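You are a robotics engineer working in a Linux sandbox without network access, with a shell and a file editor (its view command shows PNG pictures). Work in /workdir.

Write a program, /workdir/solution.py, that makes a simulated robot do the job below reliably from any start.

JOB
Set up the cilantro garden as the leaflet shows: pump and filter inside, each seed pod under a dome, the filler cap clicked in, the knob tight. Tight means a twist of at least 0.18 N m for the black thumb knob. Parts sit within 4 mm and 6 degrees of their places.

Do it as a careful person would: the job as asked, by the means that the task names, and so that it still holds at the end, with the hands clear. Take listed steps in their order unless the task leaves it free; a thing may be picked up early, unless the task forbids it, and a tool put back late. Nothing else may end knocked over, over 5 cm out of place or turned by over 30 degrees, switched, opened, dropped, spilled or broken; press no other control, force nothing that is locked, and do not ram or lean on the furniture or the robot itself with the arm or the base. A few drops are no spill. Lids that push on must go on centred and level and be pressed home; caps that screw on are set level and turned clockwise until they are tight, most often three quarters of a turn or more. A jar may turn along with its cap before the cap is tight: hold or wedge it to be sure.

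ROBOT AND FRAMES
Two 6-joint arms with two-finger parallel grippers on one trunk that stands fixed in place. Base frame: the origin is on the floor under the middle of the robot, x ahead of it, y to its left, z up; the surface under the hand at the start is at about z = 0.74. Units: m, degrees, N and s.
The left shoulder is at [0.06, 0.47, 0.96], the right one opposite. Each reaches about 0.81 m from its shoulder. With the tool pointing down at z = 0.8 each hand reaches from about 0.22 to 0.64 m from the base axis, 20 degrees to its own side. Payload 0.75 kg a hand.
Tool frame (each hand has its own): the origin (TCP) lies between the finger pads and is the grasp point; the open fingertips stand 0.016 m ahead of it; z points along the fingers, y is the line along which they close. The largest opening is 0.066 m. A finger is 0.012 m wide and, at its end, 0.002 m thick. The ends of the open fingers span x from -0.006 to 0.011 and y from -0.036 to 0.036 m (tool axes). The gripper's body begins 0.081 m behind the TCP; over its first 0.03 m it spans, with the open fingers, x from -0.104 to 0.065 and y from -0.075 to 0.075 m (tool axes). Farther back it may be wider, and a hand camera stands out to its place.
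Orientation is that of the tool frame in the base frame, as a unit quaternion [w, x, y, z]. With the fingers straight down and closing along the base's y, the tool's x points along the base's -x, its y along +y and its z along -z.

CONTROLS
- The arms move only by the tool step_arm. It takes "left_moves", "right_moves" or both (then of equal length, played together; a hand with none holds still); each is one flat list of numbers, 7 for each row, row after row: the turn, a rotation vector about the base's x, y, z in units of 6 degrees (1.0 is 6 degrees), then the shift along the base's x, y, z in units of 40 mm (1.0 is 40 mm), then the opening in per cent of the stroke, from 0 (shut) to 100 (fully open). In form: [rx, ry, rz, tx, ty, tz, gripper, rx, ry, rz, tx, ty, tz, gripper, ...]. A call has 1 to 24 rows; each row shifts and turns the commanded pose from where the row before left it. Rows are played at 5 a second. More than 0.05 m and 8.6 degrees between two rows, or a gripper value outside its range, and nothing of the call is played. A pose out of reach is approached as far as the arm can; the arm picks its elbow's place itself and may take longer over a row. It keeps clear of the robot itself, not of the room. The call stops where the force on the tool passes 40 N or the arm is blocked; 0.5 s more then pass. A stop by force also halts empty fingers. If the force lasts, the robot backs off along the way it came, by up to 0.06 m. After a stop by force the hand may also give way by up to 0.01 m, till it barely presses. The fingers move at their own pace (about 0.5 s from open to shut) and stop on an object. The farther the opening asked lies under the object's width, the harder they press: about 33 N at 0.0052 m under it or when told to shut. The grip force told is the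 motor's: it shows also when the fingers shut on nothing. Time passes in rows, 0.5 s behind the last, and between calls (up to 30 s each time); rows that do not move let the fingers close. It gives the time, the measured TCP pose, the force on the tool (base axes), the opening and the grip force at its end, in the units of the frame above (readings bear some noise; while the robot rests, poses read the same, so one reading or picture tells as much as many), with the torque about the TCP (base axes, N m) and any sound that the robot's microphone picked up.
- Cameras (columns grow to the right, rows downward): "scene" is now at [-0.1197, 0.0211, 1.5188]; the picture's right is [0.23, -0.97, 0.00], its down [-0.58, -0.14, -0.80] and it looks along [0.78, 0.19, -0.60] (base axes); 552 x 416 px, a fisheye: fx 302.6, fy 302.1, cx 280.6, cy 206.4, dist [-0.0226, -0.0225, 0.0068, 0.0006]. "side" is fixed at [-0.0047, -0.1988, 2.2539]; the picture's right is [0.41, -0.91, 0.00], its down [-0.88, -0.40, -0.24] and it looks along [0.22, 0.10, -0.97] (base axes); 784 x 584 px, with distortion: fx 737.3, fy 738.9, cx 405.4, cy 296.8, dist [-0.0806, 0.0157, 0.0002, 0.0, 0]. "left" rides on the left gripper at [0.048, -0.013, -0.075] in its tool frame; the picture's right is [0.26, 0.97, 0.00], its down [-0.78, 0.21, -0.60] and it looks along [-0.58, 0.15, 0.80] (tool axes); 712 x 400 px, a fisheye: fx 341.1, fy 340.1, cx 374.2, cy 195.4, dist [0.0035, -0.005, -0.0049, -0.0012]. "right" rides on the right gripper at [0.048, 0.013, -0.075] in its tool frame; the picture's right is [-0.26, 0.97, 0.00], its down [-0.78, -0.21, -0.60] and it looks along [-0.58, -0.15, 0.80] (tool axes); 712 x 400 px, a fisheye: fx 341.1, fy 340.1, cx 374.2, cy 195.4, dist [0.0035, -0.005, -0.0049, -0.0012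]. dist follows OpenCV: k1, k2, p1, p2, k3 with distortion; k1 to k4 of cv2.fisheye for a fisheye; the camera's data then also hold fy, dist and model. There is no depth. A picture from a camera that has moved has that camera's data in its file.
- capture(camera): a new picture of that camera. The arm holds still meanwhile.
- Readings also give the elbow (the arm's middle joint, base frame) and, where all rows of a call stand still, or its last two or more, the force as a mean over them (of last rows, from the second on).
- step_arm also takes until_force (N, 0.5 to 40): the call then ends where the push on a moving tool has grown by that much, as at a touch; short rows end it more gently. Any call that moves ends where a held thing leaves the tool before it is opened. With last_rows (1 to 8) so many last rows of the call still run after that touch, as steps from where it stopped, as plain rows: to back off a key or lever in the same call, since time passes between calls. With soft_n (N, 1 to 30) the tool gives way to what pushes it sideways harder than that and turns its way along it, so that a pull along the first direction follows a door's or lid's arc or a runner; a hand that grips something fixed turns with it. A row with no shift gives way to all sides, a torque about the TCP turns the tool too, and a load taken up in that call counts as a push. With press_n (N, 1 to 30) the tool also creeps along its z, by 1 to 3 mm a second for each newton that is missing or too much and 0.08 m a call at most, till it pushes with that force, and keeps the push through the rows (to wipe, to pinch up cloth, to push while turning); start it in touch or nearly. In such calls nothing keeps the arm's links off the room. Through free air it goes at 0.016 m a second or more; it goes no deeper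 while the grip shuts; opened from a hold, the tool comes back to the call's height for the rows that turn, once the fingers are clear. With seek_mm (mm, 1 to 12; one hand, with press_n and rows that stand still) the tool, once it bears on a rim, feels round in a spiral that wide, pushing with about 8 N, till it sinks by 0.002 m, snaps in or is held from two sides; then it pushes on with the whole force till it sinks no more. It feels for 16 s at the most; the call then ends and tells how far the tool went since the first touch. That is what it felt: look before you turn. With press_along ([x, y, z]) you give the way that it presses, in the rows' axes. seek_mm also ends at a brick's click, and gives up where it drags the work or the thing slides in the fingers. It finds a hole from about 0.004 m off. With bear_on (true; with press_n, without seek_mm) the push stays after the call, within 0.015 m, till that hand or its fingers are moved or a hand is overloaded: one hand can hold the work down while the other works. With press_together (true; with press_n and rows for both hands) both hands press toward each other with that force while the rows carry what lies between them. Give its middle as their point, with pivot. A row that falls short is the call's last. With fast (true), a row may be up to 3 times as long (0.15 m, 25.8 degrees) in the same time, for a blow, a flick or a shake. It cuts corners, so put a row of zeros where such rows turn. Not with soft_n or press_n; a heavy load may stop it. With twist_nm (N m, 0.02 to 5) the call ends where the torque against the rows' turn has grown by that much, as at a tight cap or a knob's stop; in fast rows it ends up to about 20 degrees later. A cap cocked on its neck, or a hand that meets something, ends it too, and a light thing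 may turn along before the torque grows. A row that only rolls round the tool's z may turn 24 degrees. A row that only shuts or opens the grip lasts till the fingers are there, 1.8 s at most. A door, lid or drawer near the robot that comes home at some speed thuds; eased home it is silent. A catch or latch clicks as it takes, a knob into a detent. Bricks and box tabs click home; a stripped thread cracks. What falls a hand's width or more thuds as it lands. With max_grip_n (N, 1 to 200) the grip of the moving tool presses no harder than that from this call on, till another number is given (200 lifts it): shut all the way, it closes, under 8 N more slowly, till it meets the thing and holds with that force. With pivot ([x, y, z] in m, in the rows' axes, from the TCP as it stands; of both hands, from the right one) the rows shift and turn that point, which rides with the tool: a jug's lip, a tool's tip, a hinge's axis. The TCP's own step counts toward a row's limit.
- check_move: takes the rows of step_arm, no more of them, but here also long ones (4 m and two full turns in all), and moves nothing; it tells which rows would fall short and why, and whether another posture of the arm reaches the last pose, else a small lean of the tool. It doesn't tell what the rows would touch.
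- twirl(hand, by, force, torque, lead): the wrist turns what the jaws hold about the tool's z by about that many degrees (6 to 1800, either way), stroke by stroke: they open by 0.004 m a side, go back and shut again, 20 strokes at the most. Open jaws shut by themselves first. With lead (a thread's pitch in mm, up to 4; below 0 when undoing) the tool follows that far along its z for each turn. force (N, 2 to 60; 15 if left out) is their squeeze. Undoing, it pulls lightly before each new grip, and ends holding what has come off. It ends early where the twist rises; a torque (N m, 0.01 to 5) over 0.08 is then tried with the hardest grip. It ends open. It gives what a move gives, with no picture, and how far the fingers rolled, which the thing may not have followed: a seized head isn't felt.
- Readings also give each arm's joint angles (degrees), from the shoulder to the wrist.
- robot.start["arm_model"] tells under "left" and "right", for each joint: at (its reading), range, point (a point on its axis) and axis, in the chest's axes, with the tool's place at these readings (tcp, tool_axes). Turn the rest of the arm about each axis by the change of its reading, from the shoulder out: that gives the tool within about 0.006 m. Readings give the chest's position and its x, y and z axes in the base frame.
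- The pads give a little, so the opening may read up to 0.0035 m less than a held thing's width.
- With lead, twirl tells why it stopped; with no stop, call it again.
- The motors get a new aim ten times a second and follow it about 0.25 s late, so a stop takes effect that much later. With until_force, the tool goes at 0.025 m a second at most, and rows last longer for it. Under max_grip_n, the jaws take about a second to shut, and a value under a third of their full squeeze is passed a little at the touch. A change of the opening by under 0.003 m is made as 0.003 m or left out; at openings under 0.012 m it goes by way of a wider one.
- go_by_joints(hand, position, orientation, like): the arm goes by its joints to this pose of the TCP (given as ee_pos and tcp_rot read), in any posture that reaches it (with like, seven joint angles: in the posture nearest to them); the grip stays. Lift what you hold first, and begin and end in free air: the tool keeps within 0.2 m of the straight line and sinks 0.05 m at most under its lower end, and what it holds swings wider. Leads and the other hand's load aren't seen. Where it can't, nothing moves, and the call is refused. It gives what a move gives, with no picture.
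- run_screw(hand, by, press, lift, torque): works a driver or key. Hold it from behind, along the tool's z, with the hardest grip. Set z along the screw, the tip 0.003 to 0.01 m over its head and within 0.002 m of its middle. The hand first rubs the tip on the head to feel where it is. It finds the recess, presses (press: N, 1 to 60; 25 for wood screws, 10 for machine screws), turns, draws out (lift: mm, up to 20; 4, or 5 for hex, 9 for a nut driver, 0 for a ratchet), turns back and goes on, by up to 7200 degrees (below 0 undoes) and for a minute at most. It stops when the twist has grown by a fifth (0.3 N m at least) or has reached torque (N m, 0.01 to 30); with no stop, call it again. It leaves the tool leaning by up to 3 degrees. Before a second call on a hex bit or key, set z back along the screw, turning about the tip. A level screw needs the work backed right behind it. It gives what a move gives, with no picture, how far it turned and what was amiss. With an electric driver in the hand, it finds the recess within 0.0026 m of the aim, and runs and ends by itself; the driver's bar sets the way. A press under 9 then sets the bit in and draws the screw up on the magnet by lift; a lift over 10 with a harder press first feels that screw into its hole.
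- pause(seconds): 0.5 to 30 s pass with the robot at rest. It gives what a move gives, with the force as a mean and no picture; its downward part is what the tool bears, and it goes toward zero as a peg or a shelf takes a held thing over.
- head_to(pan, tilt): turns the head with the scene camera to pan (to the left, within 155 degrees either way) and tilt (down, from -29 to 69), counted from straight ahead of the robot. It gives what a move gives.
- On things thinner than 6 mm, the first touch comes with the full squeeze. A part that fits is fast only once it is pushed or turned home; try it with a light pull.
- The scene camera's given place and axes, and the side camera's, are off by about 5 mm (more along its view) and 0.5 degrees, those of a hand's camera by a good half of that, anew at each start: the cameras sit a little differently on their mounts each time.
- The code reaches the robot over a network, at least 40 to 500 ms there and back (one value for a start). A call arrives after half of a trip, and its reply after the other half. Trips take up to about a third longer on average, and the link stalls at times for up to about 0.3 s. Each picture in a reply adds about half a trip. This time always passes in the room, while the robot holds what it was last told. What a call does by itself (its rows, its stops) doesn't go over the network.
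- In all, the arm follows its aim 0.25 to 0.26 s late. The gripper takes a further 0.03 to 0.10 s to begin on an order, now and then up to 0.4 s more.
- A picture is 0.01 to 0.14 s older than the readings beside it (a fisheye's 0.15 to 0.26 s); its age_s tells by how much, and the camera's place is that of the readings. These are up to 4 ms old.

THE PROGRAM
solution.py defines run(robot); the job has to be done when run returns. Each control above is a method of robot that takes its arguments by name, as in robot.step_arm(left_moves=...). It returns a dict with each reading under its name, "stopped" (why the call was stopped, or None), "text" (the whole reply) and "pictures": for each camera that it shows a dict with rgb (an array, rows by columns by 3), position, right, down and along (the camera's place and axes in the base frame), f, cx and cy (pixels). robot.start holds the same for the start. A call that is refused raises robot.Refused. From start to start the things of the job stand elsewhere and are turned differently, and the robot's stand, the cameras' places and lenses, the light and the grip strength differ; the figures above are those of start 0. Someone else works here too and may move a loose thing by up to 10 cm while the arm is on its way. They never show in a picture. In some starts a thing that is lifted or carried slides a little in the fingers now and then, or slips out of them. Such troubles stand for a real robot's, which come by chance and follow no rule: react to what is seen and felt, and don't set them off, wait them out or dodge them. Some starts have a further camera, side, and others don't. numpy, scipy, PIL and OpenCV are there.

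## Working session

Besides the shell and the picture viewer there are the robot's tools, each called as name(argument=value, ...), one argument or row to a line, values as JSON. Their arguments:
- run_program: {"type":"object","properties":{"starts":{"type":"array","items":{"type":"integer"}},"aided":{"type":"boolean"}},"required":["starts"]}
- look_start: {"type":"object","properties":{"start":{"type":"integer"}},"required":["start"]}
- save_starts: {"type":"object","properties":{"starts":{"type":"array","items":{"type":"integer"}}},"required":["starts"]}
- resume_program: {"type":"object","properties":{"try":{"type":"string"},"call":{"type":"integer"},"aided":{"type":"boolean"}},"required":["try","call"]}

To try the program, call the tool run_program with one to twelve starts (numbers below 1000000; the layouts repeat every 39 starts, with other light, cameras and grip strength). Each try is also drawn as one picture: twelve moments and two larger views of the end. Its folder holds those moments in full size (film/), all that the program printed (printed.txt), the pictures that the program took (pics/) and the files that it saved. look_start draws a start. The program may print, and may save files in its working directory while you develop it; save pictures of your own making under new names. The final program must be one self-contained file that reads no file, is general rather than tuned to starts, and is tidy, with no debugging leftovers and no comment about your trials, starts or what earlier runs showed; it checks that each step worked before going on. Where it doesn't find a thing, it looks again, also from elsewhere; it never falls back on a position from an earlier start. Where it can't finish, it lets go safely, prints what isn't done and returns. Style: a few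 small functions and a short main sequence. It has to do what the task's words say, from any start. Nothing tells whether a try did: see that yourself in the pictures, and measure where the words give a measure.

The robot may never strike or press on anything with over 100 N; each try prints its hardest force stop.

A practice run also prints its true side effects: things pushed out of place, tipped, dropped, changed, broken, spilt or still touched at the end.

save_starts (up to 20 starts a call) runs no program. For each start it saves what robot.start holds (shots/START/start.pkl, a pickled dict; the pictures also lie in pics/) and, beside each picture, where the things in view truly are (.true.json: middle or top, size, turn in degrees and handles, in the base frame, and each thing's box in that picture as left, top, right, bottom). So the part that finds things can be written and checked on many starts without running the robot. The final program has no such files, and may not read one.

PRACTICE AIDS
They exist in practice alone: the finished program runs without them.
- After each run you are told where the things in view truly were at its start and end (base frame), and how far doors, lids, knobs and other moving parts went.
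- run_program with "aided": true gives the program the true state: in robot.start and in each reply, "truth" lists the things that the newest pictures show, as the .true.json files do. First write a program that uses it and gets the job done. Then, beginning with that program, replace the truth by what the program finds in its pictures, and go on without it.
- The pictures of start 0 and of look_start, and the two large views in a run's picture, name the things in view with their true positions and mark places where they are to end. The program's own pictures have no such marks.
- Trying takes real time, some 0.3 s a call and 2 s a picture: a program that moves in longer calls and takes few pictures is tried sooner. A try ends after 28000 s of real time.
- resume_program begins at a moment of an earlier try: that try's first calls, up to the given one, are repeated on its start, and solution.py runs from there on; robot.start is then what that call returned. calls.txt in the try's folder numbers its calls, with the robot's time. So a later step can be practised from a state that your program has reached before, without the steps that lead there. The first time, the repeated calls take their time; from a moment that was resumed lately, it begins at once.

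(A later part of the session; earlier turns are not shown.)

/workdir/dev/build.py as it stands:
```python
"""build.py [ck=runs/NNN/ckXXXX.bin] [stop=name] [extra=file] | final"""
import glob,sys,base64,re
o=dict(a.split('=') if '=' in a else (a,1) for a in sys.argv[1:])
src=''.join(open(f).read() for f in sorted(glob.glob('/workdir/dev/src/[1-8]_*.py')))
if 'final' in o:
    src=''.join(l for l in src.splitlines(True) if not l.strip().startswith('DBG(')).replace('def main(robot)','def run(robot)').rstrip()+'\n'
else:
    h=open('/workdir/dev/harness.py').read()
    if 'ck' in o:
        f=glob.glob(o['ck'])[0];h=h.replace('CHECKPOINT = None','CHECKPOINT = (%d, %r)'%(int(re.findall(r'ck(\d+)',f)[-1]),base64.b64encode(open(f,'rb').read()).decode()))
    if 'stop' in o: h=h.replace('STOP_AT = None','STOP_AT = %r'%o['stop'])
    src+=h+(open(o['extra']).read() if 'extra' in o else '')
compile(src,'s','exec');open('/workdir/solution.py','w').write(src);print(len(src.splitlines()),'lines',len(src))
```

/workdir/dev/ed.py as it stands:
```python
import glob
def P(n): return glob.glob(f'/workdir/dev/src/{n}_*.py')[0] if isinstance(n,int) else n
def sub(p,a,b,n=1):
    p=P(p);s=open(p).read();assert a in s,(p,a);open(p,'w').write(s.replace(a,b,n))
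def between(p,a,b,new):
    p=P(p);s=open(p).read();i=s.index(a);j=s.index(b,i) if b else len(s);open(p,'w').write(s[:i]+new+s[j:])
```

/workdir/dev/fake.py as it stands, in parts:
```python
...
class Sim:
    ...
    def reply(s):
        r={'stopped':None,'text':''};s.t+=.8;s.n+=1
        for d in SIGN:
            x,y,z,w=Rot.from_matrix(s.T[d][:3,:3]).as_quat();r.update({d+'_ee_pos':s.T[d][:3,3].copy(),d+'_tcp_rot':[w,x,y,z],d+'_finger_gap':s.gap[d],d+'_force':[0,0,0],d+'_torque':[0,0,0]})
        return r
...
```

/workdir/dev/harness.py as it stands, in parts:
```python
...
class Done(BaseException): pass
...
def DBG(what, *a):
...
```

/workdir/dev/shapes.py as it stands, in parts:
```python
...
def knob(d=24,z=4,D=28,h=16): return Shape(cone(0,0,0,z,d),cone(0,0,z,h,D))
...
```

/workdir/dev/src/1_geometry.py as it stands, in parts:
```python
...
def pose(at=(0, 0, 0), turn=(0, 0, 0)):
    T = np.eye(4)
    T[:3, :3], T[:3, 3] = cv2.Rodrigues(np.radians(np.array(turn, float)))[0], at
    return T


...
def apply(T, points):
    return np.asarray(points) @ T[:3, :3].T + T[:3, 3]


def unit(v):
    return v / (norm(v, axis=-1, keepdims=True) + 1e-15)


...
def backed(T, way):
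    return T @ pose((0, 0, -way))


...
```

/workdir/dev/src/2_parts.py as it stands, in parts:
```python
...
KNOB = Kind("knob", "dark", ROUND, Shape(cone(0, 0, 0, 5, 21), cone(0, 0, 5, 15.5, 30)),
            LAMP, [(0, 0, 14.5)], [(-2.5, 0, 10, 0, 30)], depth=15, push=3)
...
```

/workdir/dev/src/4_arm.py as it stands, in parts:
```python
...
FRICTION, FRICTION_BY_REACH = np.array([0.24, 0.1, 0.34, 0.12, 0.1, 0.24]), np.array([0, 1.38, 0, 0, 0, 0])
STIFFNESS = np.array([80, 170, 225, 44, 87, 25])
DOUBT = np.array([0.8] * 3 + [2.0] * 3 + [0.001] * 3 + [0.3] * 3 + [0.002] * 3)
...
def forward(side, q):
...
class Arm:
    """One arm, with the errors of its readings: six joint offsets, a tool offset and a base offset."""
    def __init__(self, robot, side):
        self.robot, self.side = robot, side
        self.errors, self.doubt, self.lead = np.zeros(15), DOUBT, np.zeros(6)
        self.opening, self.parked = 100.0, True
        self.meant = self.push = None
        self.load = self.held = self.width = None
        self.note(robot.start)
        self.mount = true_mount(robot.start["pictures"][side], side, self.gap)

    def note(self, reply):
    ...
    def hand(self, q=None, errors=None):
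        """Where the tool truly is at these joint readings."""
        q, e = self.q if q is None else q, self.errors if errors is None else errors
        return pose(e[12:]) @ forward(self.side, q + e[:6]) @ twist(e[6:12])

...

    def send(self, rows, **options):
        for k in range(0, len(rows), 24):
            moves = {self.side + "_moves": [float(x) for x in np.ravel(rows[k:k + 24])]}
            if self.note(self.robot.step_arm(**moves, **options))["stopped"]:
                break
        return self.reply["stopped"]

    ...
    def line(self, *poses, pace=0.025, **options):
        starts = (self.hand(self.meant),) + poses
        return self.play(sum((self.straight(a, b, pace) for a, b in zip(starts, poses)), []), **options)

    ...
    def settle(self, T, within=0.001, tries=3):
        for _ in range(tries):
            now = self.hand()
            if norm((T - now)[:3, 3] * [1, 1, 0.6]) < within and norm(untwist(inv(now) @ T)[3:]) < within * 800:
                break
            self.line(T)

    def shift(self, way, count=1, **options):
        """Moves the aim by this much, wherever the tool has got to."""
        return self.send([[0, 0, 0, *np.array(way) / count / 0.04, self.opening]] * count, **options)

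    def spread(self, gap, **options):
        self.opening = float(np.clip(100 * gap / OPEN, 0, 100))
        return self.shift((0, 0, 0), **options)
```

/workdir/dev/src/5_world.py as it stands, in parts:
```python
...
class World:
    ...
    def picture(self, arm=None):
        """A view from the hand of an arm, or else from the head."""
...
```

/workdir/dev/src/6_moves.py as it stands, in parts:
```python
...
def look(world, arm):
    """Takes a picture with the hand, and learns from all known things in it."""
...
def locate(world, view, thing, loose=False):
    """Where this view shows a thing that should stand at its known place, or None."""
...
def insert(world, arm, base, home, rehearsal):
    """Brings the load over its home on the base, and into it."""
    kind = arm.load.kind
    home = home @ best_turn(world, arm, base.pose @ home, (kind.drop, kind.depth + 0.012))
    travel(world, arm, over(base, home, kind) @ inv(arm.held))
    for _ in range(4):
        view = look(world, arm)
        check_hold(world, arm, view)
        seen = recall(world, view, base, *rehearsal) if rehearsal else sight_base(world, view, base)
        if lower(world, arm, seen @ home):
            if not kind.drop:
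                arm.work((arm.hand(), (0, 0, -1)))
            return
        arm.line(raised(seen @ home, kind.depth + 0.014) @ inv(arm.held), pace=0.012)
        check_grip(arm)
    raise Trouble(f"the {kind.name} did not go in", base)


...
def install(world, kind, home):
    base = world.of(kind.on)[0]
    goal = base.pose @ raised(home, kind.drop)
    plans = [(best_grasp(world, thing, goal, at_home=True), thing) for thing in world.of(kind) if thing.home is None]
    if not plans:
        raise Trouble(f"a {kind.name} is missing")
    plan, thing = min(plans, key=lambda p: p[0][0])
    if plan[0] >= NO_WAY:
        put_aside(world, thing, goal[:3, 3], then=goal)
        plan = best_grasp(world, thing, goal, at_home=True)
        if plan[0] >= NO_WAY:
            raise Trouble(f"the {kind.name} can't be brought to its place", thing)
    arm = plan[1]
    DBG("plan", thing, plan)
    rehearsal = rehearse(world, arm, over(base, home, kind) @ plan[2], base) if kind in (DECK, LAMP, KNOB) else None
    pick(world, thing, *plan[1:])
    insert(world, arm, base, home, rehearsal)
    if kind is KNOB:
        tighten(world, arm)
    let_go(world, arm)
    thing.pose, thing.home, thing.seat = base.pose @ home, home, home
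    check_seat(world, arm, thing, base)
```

```bash
cd /workdir/dev; . ~/.env; cat > e.py <<'E'
from ed import *
sub(4,'STIFFNESS =','SAG = np.array([0, 1.1, 1.1, 0, 0, 0])\nSTIFFNESS =')
sub(4,'        self.meant = self.push = None\n','        self.meant = self.push = None\n        self.axis = np.array([0, 0, -1.0])\n')
sub(4,'''    def send(self, rows, **options):
''','''    def send(self, rows, **options):
        for row in rows:
            self.axis = apply(pose(turn=np.multiply(row[:3], 6)), self.axis)
''')
sub(4,'''    def shift(self''','''    def anchor(self):
        """Gives the arm its aim anew, so that the aim's axis is known: round it, the wrist alone can roll."""
        aim = forward(self.side, self.q - SAG)
        half, self.axis = cv2.Rodrigues(aim[:3, :3])[0].ravel() / 2, aim[:3, 2]
        self.note(self.robot.go_by_joints(hand=self.side, position=aim[:3, 3].tolist(),
                                          orientation=np.r_[np.cos(norm(half)), unit(half) * np.sin(norm(half))].tolist()))

    def roll(self, angle, step, **options):
        count, self.push = int(abs(angle) / step) + 1, None
        return self.send([[*self.axis * angle / count / 6, 0, 0, 0, self.opening]] * count, **options)

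    def shift(self''')
sub(6,'''    for _ in range(4):
        view = look(world, arm)
        check_hold''','''    if kind is KNOB:
        arm.anchor()
    for _ in range(4):
        view = look(world, arm)
        check_hold''')
E
python e.py; cat > x.py <<'E'

Arm.axis=np.array([0,0,-1.])
def tighten(world, arm):
    H=arm.hand();knob=arm.load;knob.pose=arm.hand()@arm.held
    def st(tag): DBG(tag, ((arm.hand()-H)[:3,3]*1e3).round(1), 'gap %.1f'%(arm.gap*1e3), arm.force.round(0), 'tz %.2f'%(arm.reply[arm.side+'_torque']@arm.hand()[:3,2]), arm.q[3:].round(1), 'tot %.0f'%total, (arm.reply['stopped'] or '')[:50])
    def pic():
        world.picture(arm);world.picture();print('     ',[(t['centre'],t['yaw']) for t in SPY.truth if t['name'] in('garden tank','lamp post')])
    total=0;st('start')
    def regrip():
        knob.pose=arm.hand()@arm.held;arm.push=None
        arm.spread(.05);arm.load=None;arm.line(backed(arm.hand(),.008));arm.roll(-145-arm.q[5],20);st('back')
        seen=locate(world,look(world,arm),knob,loose=True)
        T=arm.hand();T[:3,3]=apply(seen,(0,0,.0205))
        arm.line(T,pace=.01);arm.settle(T,.0013);st('aimed');arm.spread(0);arm.load=knob;arm.held=inv(arm.hand())@seen;st('regrip')
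    for k in range(30):
        if arm.q[5]>110: regrip()
        a=arm.q[5];s=arm.roll(min(98,150-a),7,twist_nm=.08);total+=arm.q[5]-a;st('turn')
        if s: break
    pic();regrip()
    for k in range(24):
        a=arm.q[5];arm.roll(3,1.6);total+=arm.q[5]-a;st('fine')
        if k%6==5: pic()
        if abs(arm.reply[arm.side+'_torque'][2])>1: break
    arm.spread(.05);st('open');arm.shift((0,0,.05),3);pic()
    raise Done()
E
python build.py ck=../runs/019_start9/ck0554.bin extra=x.py
```

```text
1662 lines 494606
```

resume_program(
  try="019_start9",
  call=554,
  aided=true,
)

```text
start 9: the program ran to its end; ended at 1241 s after 191 calls; force stops 0; side effects: none; picture: runs/028_start9/film.png
truly, at the start (base frame, m): garden tank middle [0.427, 0.03, 0.78], turned -90.0 degrees; water pump middle [0.633, 0.193, 0.762], turned -51.0 degrees; blue filter middle [0.228, 0.486, 0.759], turned 164.0 degrees; green deck middle [0.249, 0.027, 0.755], turned -95.0 degrees; net basket middle [0.453, -0.238, 0.762], turned -133.0 degrees; cilantro seed pod middle [0.388, -0.378, 0.764], turned -36.0 degrees; clear dome middle [0.569, -0.04, 0.759], turned -158.0 degrees; net basket middle [0.544, -0.423, 0.762], turned -66.0 degrees; cilantro seed pod middle [0.472, -0.161, 0.764], turned -2.0 degrees; clear dome middle [0.265, -0.349, 0.759], turned 147.0 degrees; net basket middle [0.49, -0.345, 0.762], turned -137.0 degrees; cilantro seed pod middle [0.55, -0.131, 0.764], turned 22.0 degrees; clear dome middle [0.373, -0.231, 0.759], turned -66.0 degrees; net basket middle [0.39, -0.505, 0.762], turned 77.0 degrees; cilantro seed pod middle [0.412, -0.154, 0.764], turned -168.0 degrees; clear dome middle [0.291, -0.223, 0.759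], turned -69.0 degrees
truly, at the end (base frame, m): garden tank middle [0.327, 0.035, 0.78], turned -88.0 degrees; green deck middle [0.326, 0.035, 0.821], turned -88.0 degrees; net basket middle [0.337, -0.025, 0.802], turned -101.0 degrees; cilantro seed pod middle [0.339, -0.081, 0.808], turned -4.0 degrees; clear dome middle [0.333, 0.095, 0.833], turned -140.0 degrees; net basket middle [0.329, 0.151, 0.802], turned 45.0 degrees; cilantro seed pod middle [0.328, 0.151, 0.808], turned -54.0 degrees; clear dome middle [0.337, -0.025, 0.833], turned 90.0 degrees; net basket middle [0.339, -0.08, 0.802], turned -103.0 degrees; cilantro seed pod middle [0.331, 0.094, 0.808], turned 55.0 degrees; clear dome middle [0.339, -0.081, 0.833], turned -51.0 degrees; net basket middle [0.332, 0.094, 0.802], turned -103.0 degrees; cilantro seed pod middle [0.337, -0.025, 0.808], turned -150.0 degrees; clear dome middle [0.328, 0.151, 0.833], turned -128.0 degrees; level stick middle [0.288, 0.122, 0.802], turned 99.0 degrees; lamp post middle [0.369, 0.037, 0.87], turned 92.0 degrees
```

```bash
cd /workdir/runs/028_start9; cat log.txt | cut -c1-190 | grep -vE "locate  (t|p|l)|route|plan|recall"
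```

```text
 554     0 step    ===== post cpu 0
 563   970 grip    post left gap 25.0 grip 32.7 [-0.3 0.3 -0.2 | -0.1 0.3 0.1]
 568   985 hold    post share 0.90 [0.7 0.2 -4.3 | 0.0 -0.1 0.1]
 570   988 over    post to home (2.1 1.6 43.3 | 10.0 -7.3 0.0) to aim (0.0 -0.5 -0.5 | 0.0 -0.3 0.1) gap 25.0 F [ 1.8 -3.5 -1.5] 
 571   992 in      post to home (0.3 -0.1 31.7 | -0.2 0.1 -0.6) to aim (0.3 -0.1 -0.3 | -0.2 0.1 -0.6) gap 25.0 F [ 1.1 -0.7  0.1] 
 573   996 in      post to home (0.7 0.8 -3.7 | 0.0 -0.1 -0.6) to aim (0.7 0.8 -3.7 | 0.0 -0.1 -0.6) gap 25.0 F [ 2.71 -3.32  3.17] 
 579  1002 seat    post (-0.1 0.7 -0.8 | -0.5 0.2 -1.0) 1.7
 579  1002 step    ===== lamp cpu 4
 590  1023 grip    lamp left gap 43.5 grip 33.0 [1.2 -0.7 -0.9 | 0.1 -0.0 -0.6]
 594  1031 hold    lamp share 0.97 [0.5 0.3 -0.0 | 0.1 1.1 -0.2]
 598  1035 over    lamp to home (2.4 1.5 18.5 | -5.0 7.0 0.1) to aim (0.8 -0.1 -0.4 | -0.0 -0.0 0.1) gap 43.5 F [-3.6  5.4 -2.9] 
 599  1038 in      lamp to home (-0.9 -2.0 6.1 | -0.1 0.0 -0.1) to aim (-0.9 -2.0 -2.2 | -0.1 0.0 -0.1) gap 43.5 F [ 4.3 -5.4 -0.6] 
 600  1040 in      lamp to home (-2.0 -2.9 0.9 | 0.1 -0.1 -0.0) to aim (-2.0 -2.9 0.9 | 0.1 -0.1 -0.0) gap 43.5 F [ 3.04 -3.84  4.33] 
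 606  1047 seat    lamp (-0.2 1.0 -0.2 | 2.3 -0.8 0.2) 1.8
 606  1047 step    ===== knob cpu 7
 613  1062 locate  knob share 0.80 [0.7 0.2 -0.3 | -0.0 -0.0 0.0]
 619  1068 grip    knob left gap 28.8 grip 33.1 [0.1 -0.9 0.3 | -0.1 0.4 -0.2]
 624  1077 hold    knob share 0.79 [0.1 -0.5 -0.4 | -0.4 0.0 0.0]
 629  1081 over    knob to home (0.6 0.3 17.7 | 0.3 0.1 0.0) to aim (-0.6 0.0 -1.3 | 0.3 0.1 0.0) gap 28.8 F [-2.5  4.2 -1.5] 
 630  1083 in      knob to home (1.1 -0.1 4.5 | -0.6 -0.6 -0.2) to aim (1.1 -0.1 4.5 | -0.6 -0.6 -0.2) gap 29.0 F [ 3.41 -5.    4.62] 
 631  1084 start   [0. 0. 0.] gap 29.0 [ 1. -2. -2.] tz -0.03 [-0.1 88.1 47.9] tot 0 
 632  1090 turn    [-0.9 -0.5  1. ] gap 28.8 [-2.  0. -5.] tz -0.05 [ -0.4  88.1 146.2] tot 98 
 635  1096 back    [ 1.2 -1.2 13.9] gap 49.8 [-2.  2. -1.] tz 0.04 [  -0.1   89.6 -144.6] tot 98 
 637  1097 locate  knob share 0.84 [0.2 -0.4 -1.4 | 1.1 0.0 0.1]
 638  1098 aimed   [ 1.5 -1.7 -1.6] gap 49.8 [ 3. -3. -0.] tz 0.04 [  -0.1   86.7 -145.4] tot 98 
 639  1099 regrip  [ 0.7 -1.9 -2.3] gap 27.0 [ 2. -4.  3.] tz -0.01 [  -0.1   86.5 -145.4] tot 98 
 640  1104 turn    [ 0.  -1.7 -2.3] gap 27.0 [ 5. -5.  4.] tz -0.09 [ -0.2  86.  -48.2] tot 196 
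 641  1108 turn    [-1.1 -1.7 -2.8] gap 27.0 [1. 0. 0.] tz -0.13 [-0.3 86.1 50. ] tot 294 
 642  1111 turn    [-1.  -1.1 -2.8] gap 27.0 [ 2. -0. -1.] tz -0.07 [ -0.2  86.2 147.9] tot 392 
 645  1117 back    [-0.5 -2.   7.6] gap 50.0 [ 1. -2.  1.] tz 0.06 [  -0.1   88.1 -143.9] tot 392 
 647  1118 locate  knob share 0.84 [1.5 -0.0 -0.6 | 2.3 0.4 0.1]
 651  1122 aimed   [ 0.5 -1.4 -3.4] gap 50.0 [-3.  4. -0.] tz 0.04 [   0.    86.2 -144. ] tot 392 
 652  1123 regrip  [ 0.1 -1.4 -3.7] gap 29.0 [-3.  4. -0.] tz 0.03 [  -0.    86.5 -144. ] tot 392 
 653  1128 turn    [ 0.5 -2.6 -4. ] gap 29.0 [ 1. -0.  1.] tz -0.08 [ -0.2  86.  -46.9] tot 489 
 654  1132 turn    [-0.2 -3.3 -4.3] gap 29.0 [ 0. -1.  2.] tz -0.08 [-0.4 85.8 51. ] tot 587 
 655  1135 turn    [-0.4 -3.8 -4.5] gap 28.8 [ 1. -1.  1.] tz -0.08 [ -0.4  86.1 149.2] tot 685 
 658  1141 back    [-0.9 -4.  11.3] gap 49.8 [ 2. -4.  1.] tz 0.02 [  -0.3   87.8 -144. ] tot 685 
 660  1142 locate  knob share 0.85 [0.2 0.9 0.3 | 3.1 -0.0 0.1]
 664  1146 aimed   [-1.3 -3.6 -3.3] gap 49.8 [-3.  3.  0.] tz -0.02 [  -0.3   84.5 -144.3] tot 685 
 665  1148 regrip  [-0.2 -2.8 -4.4] gap 27.2 [-2.  3. -0.] tz -0.05 [  -0.6   84.8 -144.1] tot 685 
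 666  1152 turn    [ 1.2 -2.5 -5.1] gap 27.2 [ 1. -1.  3.] tz -0.04 [ -0.6  85.1 -46.2] tot 783 
 667  1156 turn    [-0.3 -3.5 -5.5] gap 27.0 [-2.  2.  0.] tz -0.09 [-0.8 85.2 51.4] tot 880 
 668  1160 turn    [ 0.2 -4.1 -6. ] gap 27.0 [-0. -1.  1.] tz -0.05 [ -0.7  85.2 149.8] tot 979 
 671  1166 back    [ 0.8 -3.3  8. ] gap 50.0 [ 1. -2. -1.] tz 0.04 [  -0.6   86.6 -143.9] tot 979 
 673  1167 locate  knob share 0.84 [-0.4 1.1 0.6 | 3.0 -1.0 0.1]
 677  1171 aimed   [ 0.3 -2.8 -4.4] gap 50.0 [-1.  0.  1.] tz 0.04 [  -0.5   84.5 -144.6] tot 979 
 678  1172 regrip  [-0.5 -3.1 -4.9] gap 29.0 [ 1. -0.  3.] tz 0.06 [  -0.2   84.5 -144.8] tot 979 
 679  1177 turn    [ 0.  -2.4 -5.7] gap 28.8 [ 2. -0.  4.] tz -0.06 [ -0.2  84.7 -47.5] tot 1076 
 680  1180 turn    [-0.  -2.7 -6.7] gap 28.8 [ 2. -1.  4.] tz -0.08 [-0.5 84.7 50.7] tot 1174 
 681  1184 turn    [-0.3 -4.1 -6.9] gap 28.5 [ 1. -2.  2.] tz -0.11 [ -0.4  84.4 148.6] tot 1272 
 684  1189 back    [-0.8 -4.6  7.3] gap 50.5 [ 2. -1. -1.] tz 0.04 [  -0.4   86.3 -143.9] tot 1272 
 686  1190 locate  knob share 0.77 [-0.2 0.6 1.5 | 3.4 -0.5 0.2]
 690  1195 aimed   [ 1.3 -3.  -4.9] gap 50.5 [ 1. -1. -1.] tz 0.05 [  -0.4   84.2 -144.1] tot 1272 
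 691  1196 regrip  [-0.3 -4.9 -3.7] gap 28.0 [ 2. -2. -0.] tz 0.06 [  -0.3   84.2 -144.2] tot 1272 
   call 692 step_arm ['stopped in row 4 (left hand): the torque grew by the amount asked; the commanded pose is now the measured one'] {}
 692  1198 turn    [-1.2 -5.  -3.8] gap 28.0 [ 2. -2. -0.] tz 0.05 [  -0.6   84.3 -128.1] tot 1288 stopped in row 4 (left hand): the torque grew by t
      [([0.327, 0.035, 0.78], -88.0), ([0.369, 0.035, 0.87], 92.0)]
 698  1202 back    [-2.8 -3.4 -0.2] gap 50.0 [-0.  0. -0.] tz 0.03 [  -0.8   85.6 -144.5] tot 1288 
 700  1203 locate  knob share 0.78 [0.3 3.4 -0.1 | 0.8 0.4 0.1]
 703  1206 aimed   [ 1.1 -1.5 -4.6] gap 50.0 [ 2. -3.  1.] tz 0.04 [  -1.    84.5 -144.2] tot 1288 
 704  1207 regrip  [ 0.4 -1.7 -6.2] gap 29.0 [ 2. -3.  2.] tz 0.01 [  -1.    84.1 -144.2] tot 1288 
 705  1208 fine    [-0.2 -0.8 -6. ] gap 29.0 [ 2. -0. -1.] tz -0.07 [  -0.9   84.4 -141.8] tot 1291 
 706  1209 fine    [-0.5 -1.  -6.1] gap 29.0 [ 4. -4.  3.] tz -0.07 [  -1.    84.3 -139.1] tot 1293 
 707  1210 fine    [-0.8 -0.6 -6.1] gap 29.0 [ 1. -2.  1.] tz -0.06 [  -0.8   84.3 -135.9] tot 1297 
 708  1211 fine    [-0.7 -0.4 -6. ] gap 29.0 [ 2. -2.  0.] tz -0.08 [  -0.9   84.3 -133.1] tot 1300 
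 709  1212 fine    [-0.8  0.  -6. ] gap 29.0 [-1.  2.  0.] tz -0.06 [  -0.7   84.5 -130.3] tot 1302 
 710  1213 fine    [-0.8  0.  -6. ] gap 29.0 [ 0. -1.  0.] tz -0.07 [  -0.6   84.5 -127.3] tot 1305 
      [([0.327, 0.035, 0.78], -88.0), ([0.369, 0.037, 0.87], 92.0)]
 714  1216 fine    [-0.9  0.  -6.1] gap 29.0 [0. 1. 1.] tz -0.04 [  -0.6   84.5 -124.3] tot 1308 
 715  1217 fine    [-0.7  0.3 -6.3] gap 29.0 [ 2. -0. -0.] tz -0.05 [  -0.4   84.5 -121.2] tot 1311 
 716  1218 fine    [-0.8  0.5 -6.3] gap 29.0 [1. 1. 0.] tz -0.09 [  -0.5   84.5 -118.3] tot 1314 
 717  1219 fine    [-0.8  0.4 -6.3] gap 29.0 [0. 1. 0.] tz -0.10 [  -0.4   84.5 -115.3] tot 1317 
 718  1220 fine    [-0.8  0.4 -6.3] gap 29.0 [ 0.  0. -1.] tz -0.10 [  -0.3   84.5 -112.1] tot 1320 
 719  1221 fine    [-0.7  0.4 -6.3] gap 29.0 [ 3. -3.  3.] tz -0.05 [  -0.3   84.4 -109.2] tot 1323 
      [([0.327, 0.035, 0.78], -88.0), ([0.369, 0.038, 0.87], 92.0)]
 723  1223 fine    [-0.6  0.5 -6.4] gap 29.0 [ 2. -1.  1.] tz -0.07 [  -0.2   84.4 -106.3] tot 1326 
 724  1224 fine    [-0.5  0.9 -6.2] gap 29.0 [-2.  2. -1.] tz -0.09 [   0.2   84.6 -103.4] tot 1329 
 725  1225 fine    [-0.6  0.6 -6.2] gap 29.0 [-0.  0.  1.] tz -0.06 [   0.2   84.6 -100.3] tot 1332 
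 726  1226 fine    [-0.7  0.5 -6.3] gap 29.0 [-0.  0.  0.] tz -0.06 [  0.2  84.5 -97.5] tot 1335 
 727  1227 fine    [-0.6  0.5 -6.3] gap 29.0 [-0.  0.  1.] tz -0.07 [  0.3  84.5 -94.6] tot 1338 
 728  1228 fine    [-0.7  0.3 -6.3] gap 29.0 [ 1. -1. -0.] tz -0.09 [  0.2  84.3 -91.6] tot 1341 
      [([0.327, 0.035, 0.78], -88.0), ([0.369, 0.037, 0.87], 92.0)]
 732  1231 fine    [-0.6  0.1 -6.5] gap 29.0 [ 3. -3.  2.] tz -0.02 [  0.5  84.3 -88.8] tot 1344 
 733  1232 fine    [-0.5 -0.2 -6.3] gap 29.0 [ 2. -3.  3.] tz -0.05 [  0.5  84.3 -85.8] tot 1347 
 734  1233 fine    [-0.4 -0.4 -6.3] gap 29.0 [ 2. -2.  1.] tz -0.05 [  0.7  84.2 -82.7] tot 1350 
 735  1234 fine    [-0.4 -0.6 -6.3] gap 29.0 [ 2. -1.  2.] tz -0.05 [  0.7  84.1 -79.8] tot 1353 
 736  1235 fine    [-0.6 -0.9 -6.1] gap 29.0 [ 2. -1.  1.] tz -0.05 [  0.8  84.1 -76.8] tot 1356 
 737  1236 fine    [-0.7 -1.1 -6.1] gap 29.0 [ 1. -1. -1.] tz -0.10 [  0.8  83.8 -73.7] tot 1359 
      [([0.327, 0.035, 0.78], -88.0), ([0.369, 0.037, 0.87], 92.0)]
 741  1238 open    [-1.3 -0.2 -6.2] gap 50.0 [-1.  1. -1.] tz -0.06 [  0.8  84.2 -73.6] tot 1359 
      [([0.327, 0.035, 0.78], -88.0), ([0.369, 0.037, 0.87], 92.0)]
END call 745 clock 1240 real time 623 cpu 14
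```

```bash
cd /workdir/dev; ls; wc -l src/*; cat x.py; ls ../runs | tail -30
```

```text
a.py
base.py
build.py
calib.py
cam.py
crops.py
dimfit.py
dims.py
dry.py
e.py
ed.py
fake.py
fing.py
fing2.py
fitdims.py
harness.py
lib.py
plot.py
replay.py
sh.py
shapes.py
src
t1.py
t2.py
t3.py
t4.py
t5.py
vis.py
x.py
  140 src/1_geometry.py
   85 src/2_parts.py
  210 src/3_vision.py
  197 src/4_arm.py
  297 src/5_world.py
  372 src/6_moves.py
  147 src/7_tank.py
   96 src/8_main.py
 1544 total

Arm.axis=np.array([0,0,-1.])
def tighten(world, arm):
    H=arm.hand();knob=arm.load;knob.pose=arm.hand()@arm.held
    def st(tag): DBG(tag, ((arm.hand()-H)[:3,3]*1e3).round(1), 'gap %.1f'%(arm.gap*1e3), arm.force.round(0), 'tz %.2f'%(arm.reply[arm.side+'_torque']@arm.hand()[:3,2]), arm.q[3:].round(1), 'tot %.0f'%total, (arm.reply['stopped'] or '')[:50])
    def pic():
        world.picture(arm);world.picture();print('     ',[(t['centre'],t['yaw']) for t in SPY.truth if t['name'] in('garden tank','lamp post')])
    total=0;st('start')
    def regrip():
        knob.pose=arm.hand()@arm.held;arm.push=None
        arm.spread(.05);arm.load=None;arm.line(backed(arm.hand(),.008));arm.roll(-145-arm.q[5],20);st('back')
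        seen=locate(world,look(world,arm),knob,loose=True)
        T=arm.hand();T[:3,3]=apply(seen,(0,0,.0205))
        arm.line(T,pace=.01);arm.settle(T,.0013);st('aimed');arm.spread(0);arm.load=knob;arm.held=inv(arm.hand())@seen;st('regrip')
    for k in range(30):
        if arm.q[5]>110: regrip()
        a=arm.q[5];s=arm.roll(min(98,150-a),7,twist_nm=.08);total+=arm.q[5]-a;st('turn')
        if s: break
    pic();regrip()
    for k in range(24):
        a=arm.q[5];arm.roll(3,1.6);total+=arm.q[5]-a;st('fine')
        if k%6==5: pic()
        if abs(arm.reply[arm.side+'_torque'][2])>1: break
    arm.spread(.05);st('open');arm.shift((0,0,.05),3);pic()
    raise Done()
013_start6
014_start47
015_start47
016_start0
016_start1
016_start10
016_start11
016_start2
016_start3
016_start4
016_start5
016_start6
016_start7
016_start8
016_start9
017_start9
018_start9
019_start9
020_start2
020_start5
020_start9
021_start9
022_start9
023_start9
024_start9
025_start9
026_start9
027_start2
027_start9
028_start9
```

```bash
cd /workdir/dev; cat src/1* src/2*
```

```text
"""Sets up the cilantro garden. Lengths are in m (shapes in mm), angles in degrees, poses are 4 x 4."""
import itertools

import cv2
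import numpy as np
from numpy.linalg import inv, norm

TABLE = 0.74


# ---------------------------------------------------------------- geometry

def pose(at=(0, 0, 0), turn=(0, 0, 0)):
    T = np.eye(4)
    T[:3, :3], T[:3, 3] = cv2.Rodrigues(np.radians(np.array(turn, float)))[0], at
    return T


def spin(axis, angles):
    """Turns about one axis, for one angle or an array of them."""
    a, (i, j) = np.radians(angles), ((1, 2), (2, 0), (0, 1))[axis]
    T = np.tile(np.eye(4), np.shape(a) + (1, 1))
    T[..., i, i] = T[..., j, j] = np.cos(a)
    T[..., j, i], T[..., i, j] = np.sin(a), -np.sin(a)
    return T


def twist(x):
    return pose(x[:3], x[3:])


def untwist(T):
    axis = np.array([T[2, 1] - T[1, 2], T[0, 2] - T[2, 0], T[1, 0] - T[0, 1]])
    return np.r_[T[:3, 3], unit(axis) * np.degrees(np.arctan2(norm(axis), np.trace(T[:3, :3]) - 1))]


def apply(T, points):
    return np.asarray(points) @ T[:3, :3].T + T[:3, 3]


def unit(v):
    return v / (norm(v, axis=-1, keepdims=True) + 1e-15)


def raised(T, height):
    return pose((0, 0, height)) @ T


def backed(T, way):
    return T @ pose((0, 0, -way))


def heading(T):
    return np.degrees(np.arctan2(T[..., 1, 0], T[..., 0, 0]))


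def lean(T):
    return np.degrees(np.arccos(np.clip(T[..., 2, 2], -1, 1)))


def grid(*axes):
    return np.stack(np.meshgrid(*axes, indexing="ij"), -1).reshape(-1, len(axes))


def box(x, y, z0, z1, length, width, solid=True):
    return False, solid, x, y, z0, z1, length / 2, width / 2


def cone(x, y, z0, z1, bottom, top=None, solid=True):
    return True, solid, x, y, z0, z1, bottom / 2, (top or bottom) / 2


class Shape:
    """A solid made of boxes and cones that are added in turn, or cut away together with all above them."""

    def __init__(self, *pieces, step=2.0, smooth=False):
        self.pieces, self.step, self.smooth = pieces, step, smooth
        self.hulls = [self.creases(*piece)[0] / 1000 for piece in pieces if piece[1]]
        points, ways = np.hstack([self.creases(*piece) for piece in pieces])
        across = np.where(np.abs(ways[:, 2:]) > 0.5, [1.0, 0, 0], [0, 0, 1.0])[:, None]
        turns = (np.arange(8)[:, None] + 0.5) * np.pi / 4
        around = across * np.cos(turns) + np.cross(ways[:, None], across) * np.sin(turns)
        inside = self.distance((points[:, None] + 0.3 * around) / 1000) < 0
        keep = (inside.sum(1) > 0) & (inside.sum(1) < (5 if smooth else 4))
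        self.points, self.ways = points[keep] / 1000, ways[keep]
        self.outward = -unit((around * inside[..., None]).sum(1))[keep]
        self.low, self.high = self.points.min(0), self.points.max(0)
        cells = grid(*(np.linspace(a, b, int((b - a) / max(0.0018, step / 2500)) + 2) for a, b in zip(self.low, self.high)))
        self.skin = cells[np.abs(self.distance(cells) + 0.0006) < 0.0011]
        self.middle = self.skin.mean(0)
        self.radius = norm(self.points - self.middle, axis=1).max()

    def creases(self, is_round, _, x, y, z0, z1, a, b):
        """Points on the edges of one piece, and the ways those edges run."""
        edges = []
        for z, r in ((z0, a), (z1, b)) if is_round else ():
            t = np.linspace(0, 2 * np.pi, int(2 * np.pi * r / self.step) + 8, endpoint=False)
            edges.append([np.c_[x + r * np.cos(t), y + r * np.sin(t), z + 0 * t], np.c_[-np.sin(t), np.cos(t), 0 * t]])
        half = np.array([a, b, (z1 - z0) / 2])
        for axis in () if is_round else range(3):
            count = max(1, int(2 * half[axis] / self.step))
            spots = np.roll(grid((2 * np.arange(count) + 1) / count - 1, (-1, 1), (-1, 1)), axis, 1)
            edges.append([[x, y, (z0 + z1) / 2] + half * spots, 0 * spots + np.eye(3)[axis]])
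        return np.hstack(edges)

    def distance(self, points):
        X, Y, Z = np.moveaxis(np.asarray(points, np.float32) * 1000, -1, 0)
        out = np.full(X.shape, 1e4, np.float32)
        for is_round, solid, x, y, z0, z1, a, b in self.pieces:
            if is_round:
                d = np.sqrt((X - x) ** 2 + (Y - y) ** 2) - (a + (b - a) * np.clip((Z - z0) / (z1 - z0), 0, 1))
            else:
                d = np.maximum(np.abs(X - x) - a, np.abs(Y - y) - b)
            d = np.maximum(d, (np.maximum(z0 - Z, Z - z1) if solid else z0 - Z) - 0.001)
            out = np.minimum(out, d) if solid else np.maximum(out, -d)
        return out / 1000

    def blocks(self, points, ways):
        steps = np.geomspace(0.0008, min(0.16, 2 * self.radius), 56)[:, None]
        return (self.distance(points[:, None] + ways[:, None] * steps) < -1e-4).any(1)

    def outline(self, eye):
        """The edges and the cones' flanks that an eye sees: points, and the ways they run."""
        edges = [[self.points, self.ways, self.outward]]
        for is_round, solid, x, y, z0, z1, a, b in self.pieces:
            e = eye * 1000 - [x, y, z0]
            cos = (a + (b - a) / (z1 - z0) * e[2]) / np.hypot(e[0], e[1])
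            for sign in (-1, 1) if is_round and solid and abs(cos) < 1 else ():
                t = np.arctan2(e[1], e[0]) + sign * np.arccos(cos)
                out, count = np.array([np.cos(t), np.sin(t), 0]), max(1, int((z1 - z0) / self.step))
                flank = (b - a) * out + [0, 0, z1 - z0]
                spots = ([x, y, z0] + a * out + flank * (np.arange(count)[:, None] + 0.5) / count) / 1000
                edges.append([spots, 0 * spots + unit(flank), 0 * spots + out])
        points, ways, outward = np.hstack(edges)
        hidden = self.blocks(points + outward * 1e-4, unit(eye - points))
        if self.smooth:
            hidden |= self.blocks(points + outward * 1e-4, unit(points - eye))
        return points[~hidden], ways[~hidden]


# ---------------------------------------------------------------- the parts

class Kind:
    """A kind of part; all figures are in mm, in its own frame.

    It looks the same at folds turns about its z and lies on the table as rest. It belongs at homes on the
    part of the kind on, sinks by depth into its seat, is pushed with push (N) and is let go drop
    above home. A grip is a point, the heading of the fingers there (0: they close along y) and the width."""

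    def __init__(self, name, colours, folds, shape, on=None, homes=((0, 0, 0),), grips=(), depth=0, push=1.5, drop=0,
                 entries=(), squeeze=200, rest=np.eye(4)):
        self.name, self.colours, self.shape, self.on, self.rest = name, colours.split(), shape, on, rest
        self.turns = spin(2, np.arange(folds) * 360 / folds)
        self.homes = [pose(np.array(home) / 1000) for home in homes]
        self.depth, self.drop, self.push, self.squeeze, self.entries = depth / 1000, drop / 1000, push, squeeze, entries
        self.grips = [(pose(np.array(at) / 1000, (0, 0, yaw + flip)), width / 1000)
                      for *at, yaw, width in grips for flip in (0, 180)[:1 + folds % 2]]


def entry(height, corner, tilts, aside=2.2):
    """The way into a close fit that begins at this height above home: poses, and the force at each.

    The part dips one corner in, clear of the walls by aside (below 0 for a hole that goes over a peg), slides
    that corner against the walls and comes upright along them."""
    pivot, way = pose((*np.array(corner) / 1000, 0)), np.sign(corner) * np.sign(aside)
    turn = np.array([-tilts[1], tilts[0], 0])
    return [(pose((*(-way * abs(aside) * clear / 1000), max(0, height - sunk) / 1000)) @ pivot @ pose(turn=turn * tilt) @ inv(pivot),
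             np.r_[way * across, -downward])
            for sunk, clear, tilt, across, downward in ((-3, 1, 1, 0, 0), (3, 1, 1, 0, 0), (3.5, -0.3, 1, 1.2, 0.5),
                                                        (5, 0, 0, 0.8, 1.5), (6, 0, 0, 0, 2))]


def sideways(steps, edge, height):
    """An entry along y instead of downward, with the part's edge at this y ahead and at this height."""
    frame = pose((0, edge / 1000, 0), (90, 0, 0))
    return [(raised(frame @ T @ inv(frame), height / 1000), frame[:3, :3] @ force) for T, force in steps]


ROUND = 24
HOLES = (116, -116, 60, -60)
TANK = Kind("tank", "white clear", 1, Shape(
    box(0, 0, 0, 68, 304, 119.6), box(0, 0, 66, 68, 293.4, 109, False), box(0, 0, 13, 66, 281.4, 109, False),
    box(0, 43, 13, 80, 38, 23), box(0, 44.1, 42, 80, 27, 14.7, False), box(0, -15, 13, 24, 76, 42),
    box(-12, -15, 13, 24, 45, 35, False), box(24, -15, 13, 24, 21, 35, False), step=4))
PUMP = Kind("pump", "dark", 2, Shape(box(0, 0, 0, 33, 44, 34), cone(0, 0, 33, 43.5, 9)),
            TANK, [(-12, -15, 13)], [(0, 0, 27, 0, 34), (0, 0, 25, 90, 44)], depth=11, push=6,
            entries=[entry(11, (22, 17), (5.5, 7))])
FILTER = Kind("filter", "blue", 2, Shape(box(0, 0, 0, 37.3, 20, 34)),
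              TANK, [(24, -15, 13)], [(0, 0, 31, 0, 34), (0, 0, 28, 90, 20)], depth=11, push=6,
              entries=[entry(11, (10, 17), (9, 6))], squeeze=15)
DECK = Kind("deck", "green", 1, Shape(
    box(0, 0, 0, 7.7, 291, 107), box(0, -7.5, 7.7, 29.3, 13, 48), box(0, 50, 0, 7.7, 40, 40, False),
    *(cone(x, 8, 0, 7.7, 34.6, solid=False) for x in HOLES),
    cone(-88, -35, 0, 7.7, 16.8, solid=False), cone(88, -35, 0, 7.7, 21.6, solid=False), step=3),
    TANK, [(0, 0, 66)], [(0, -1, 20, 90, 14)], depth=14, push=6,
    entries=[sideways(entry(22, (20, 0), (12, 0), -2.5), 53.5, 7), entry(2, (145.5, 53.5), (1, 2.5), 2)])
BASKET = Kind("basket", "dark", ROUND, Shape(
    cone(0, 0, 0, 34, 25, 33.4), cone(0, 0, 34, 43.8, 41), cone(0, 0, 4, 43.8, 20, 27.8, False)),
    DECK, [(x, 8, -26.3) for x in HOLES], [(0, 0, 39, 0, 41)], depth=34, drop=6, squeeze=20)
POD = Kind("pod", "brown", ROUND, Shape(cone(0, 0, 0, 46.3, 20.6, 26.2)),
           DECK, [(x, 8, -22.7) for x in HOLES], [(0, 0, 40, 0, 26)], depth=40, drop=9, squeeze=15)
DOME = Kind("dome", "clear", ROUND, Shape(
    cone(0, 0, 0, 27, 48), cone(0, 0, 27, 31, 48, 43.5), cone(0, 0, 31, 35, 43.5, 32), cone(0, 0, 35, 37.7, 32, 15),
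    smooth=True), DECK, [(x, 8, 7.7) for x in HOLES], [(0, 0, 16, 0, 47.5)], depth=16, drop=1, squeeze=15,
    entries=[entry(10, (22, 0), (9, 0), -2)])
GAUGE = Kind("gauge", "red", ROUND, Shape(cone(0, 0, 0, 41, 16), cone(0, 0, 41, 55, 24)),
             DECK, [(-88, -35, -33.3)], [(0, 0, 49, 0, 24)], depth=41, drop=4, entries=[entry(41, (8, 0), (11, 0))])
CAP = Kind("cap", "blue", ROUND, Shape(cone(0, 0, 0, 8, 20), cone(0, 0, 8, 19, 28.2)),
           DECK, [(88, -35, 0.5)], [(0, 0, 16, 0, 28)], depth=7.5, push=22, entries=[entry(7.2, (10, 0), (6, 0), 1.5)])
POST = Kind("post", "white clear", 2, Shape(
    box(0, 0, 0, 150, 26.2, 14), box(0, 0, 150, 163.5, 18.2, 10), cone(0, 0, 163.5, 179, 5.5), step=3),
    TANK, [(0, 44.1, 42)], [(0, y, z, 90, 26) for y in (-1.5, 1.5) for z in (90, 110)], depth=38, push=6,
    entries=[entry(38, (13.1, 7), (7, 10))], rest=pose((0, 0, 0.007), (90, 0, 0)))
LAMP = Kind("lamp", "white", 1, Shape(
    box(0, -41.5, 0, 11, 250, 51), box(0, -0.85, 0, 14.5, 44, 30.3), box(0, 0, 0, 14.5, 19.1, 11.2, False), step=2.5),
    POST, [(0, 0, 150)], [(0, -5, 9.5, 90, 44), (-40, -41.5, 9, 0, 51), (40, -41.5, 9, 0, 51)], depth=29, push=6,
    entries=[entry(14.3, (9.6, 5.5), (7, 5), -1.5)])
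KNOB = Kind("knob", "dark", ROUND, Shape(cone(0, 0, 0, 5, 21), cone(0, 0, 5, 15.5, 30)),
            LAMP, [(0, 0, 14.5)], [(-2.5, 0, 10, 0, 30)], depth=15, push=3)
BLOCK = Kind("block", "tan", 4, Shape(box(0, 0, 0, 24, 44, 44), cone(0, 0, 3, 24, 18, solid=False)))
PLATE = Kind("plate", "", 1, Shape(box(0, 0, 0, 53, 360, 1200), step=50))
KINDS = [(DECK,), (TANK,), (LAMP,), (POST,), (GAUGE,), (FILTER, CAP), (PUMP, BASKET, KNOB), (POD,), (DOME,), (BLOCK,)]
STEPS = [PUMP, FILTER, DECK, BASKET, POD, DOME, GAUGE, CAP, POST, LAMP, KNOB]
```

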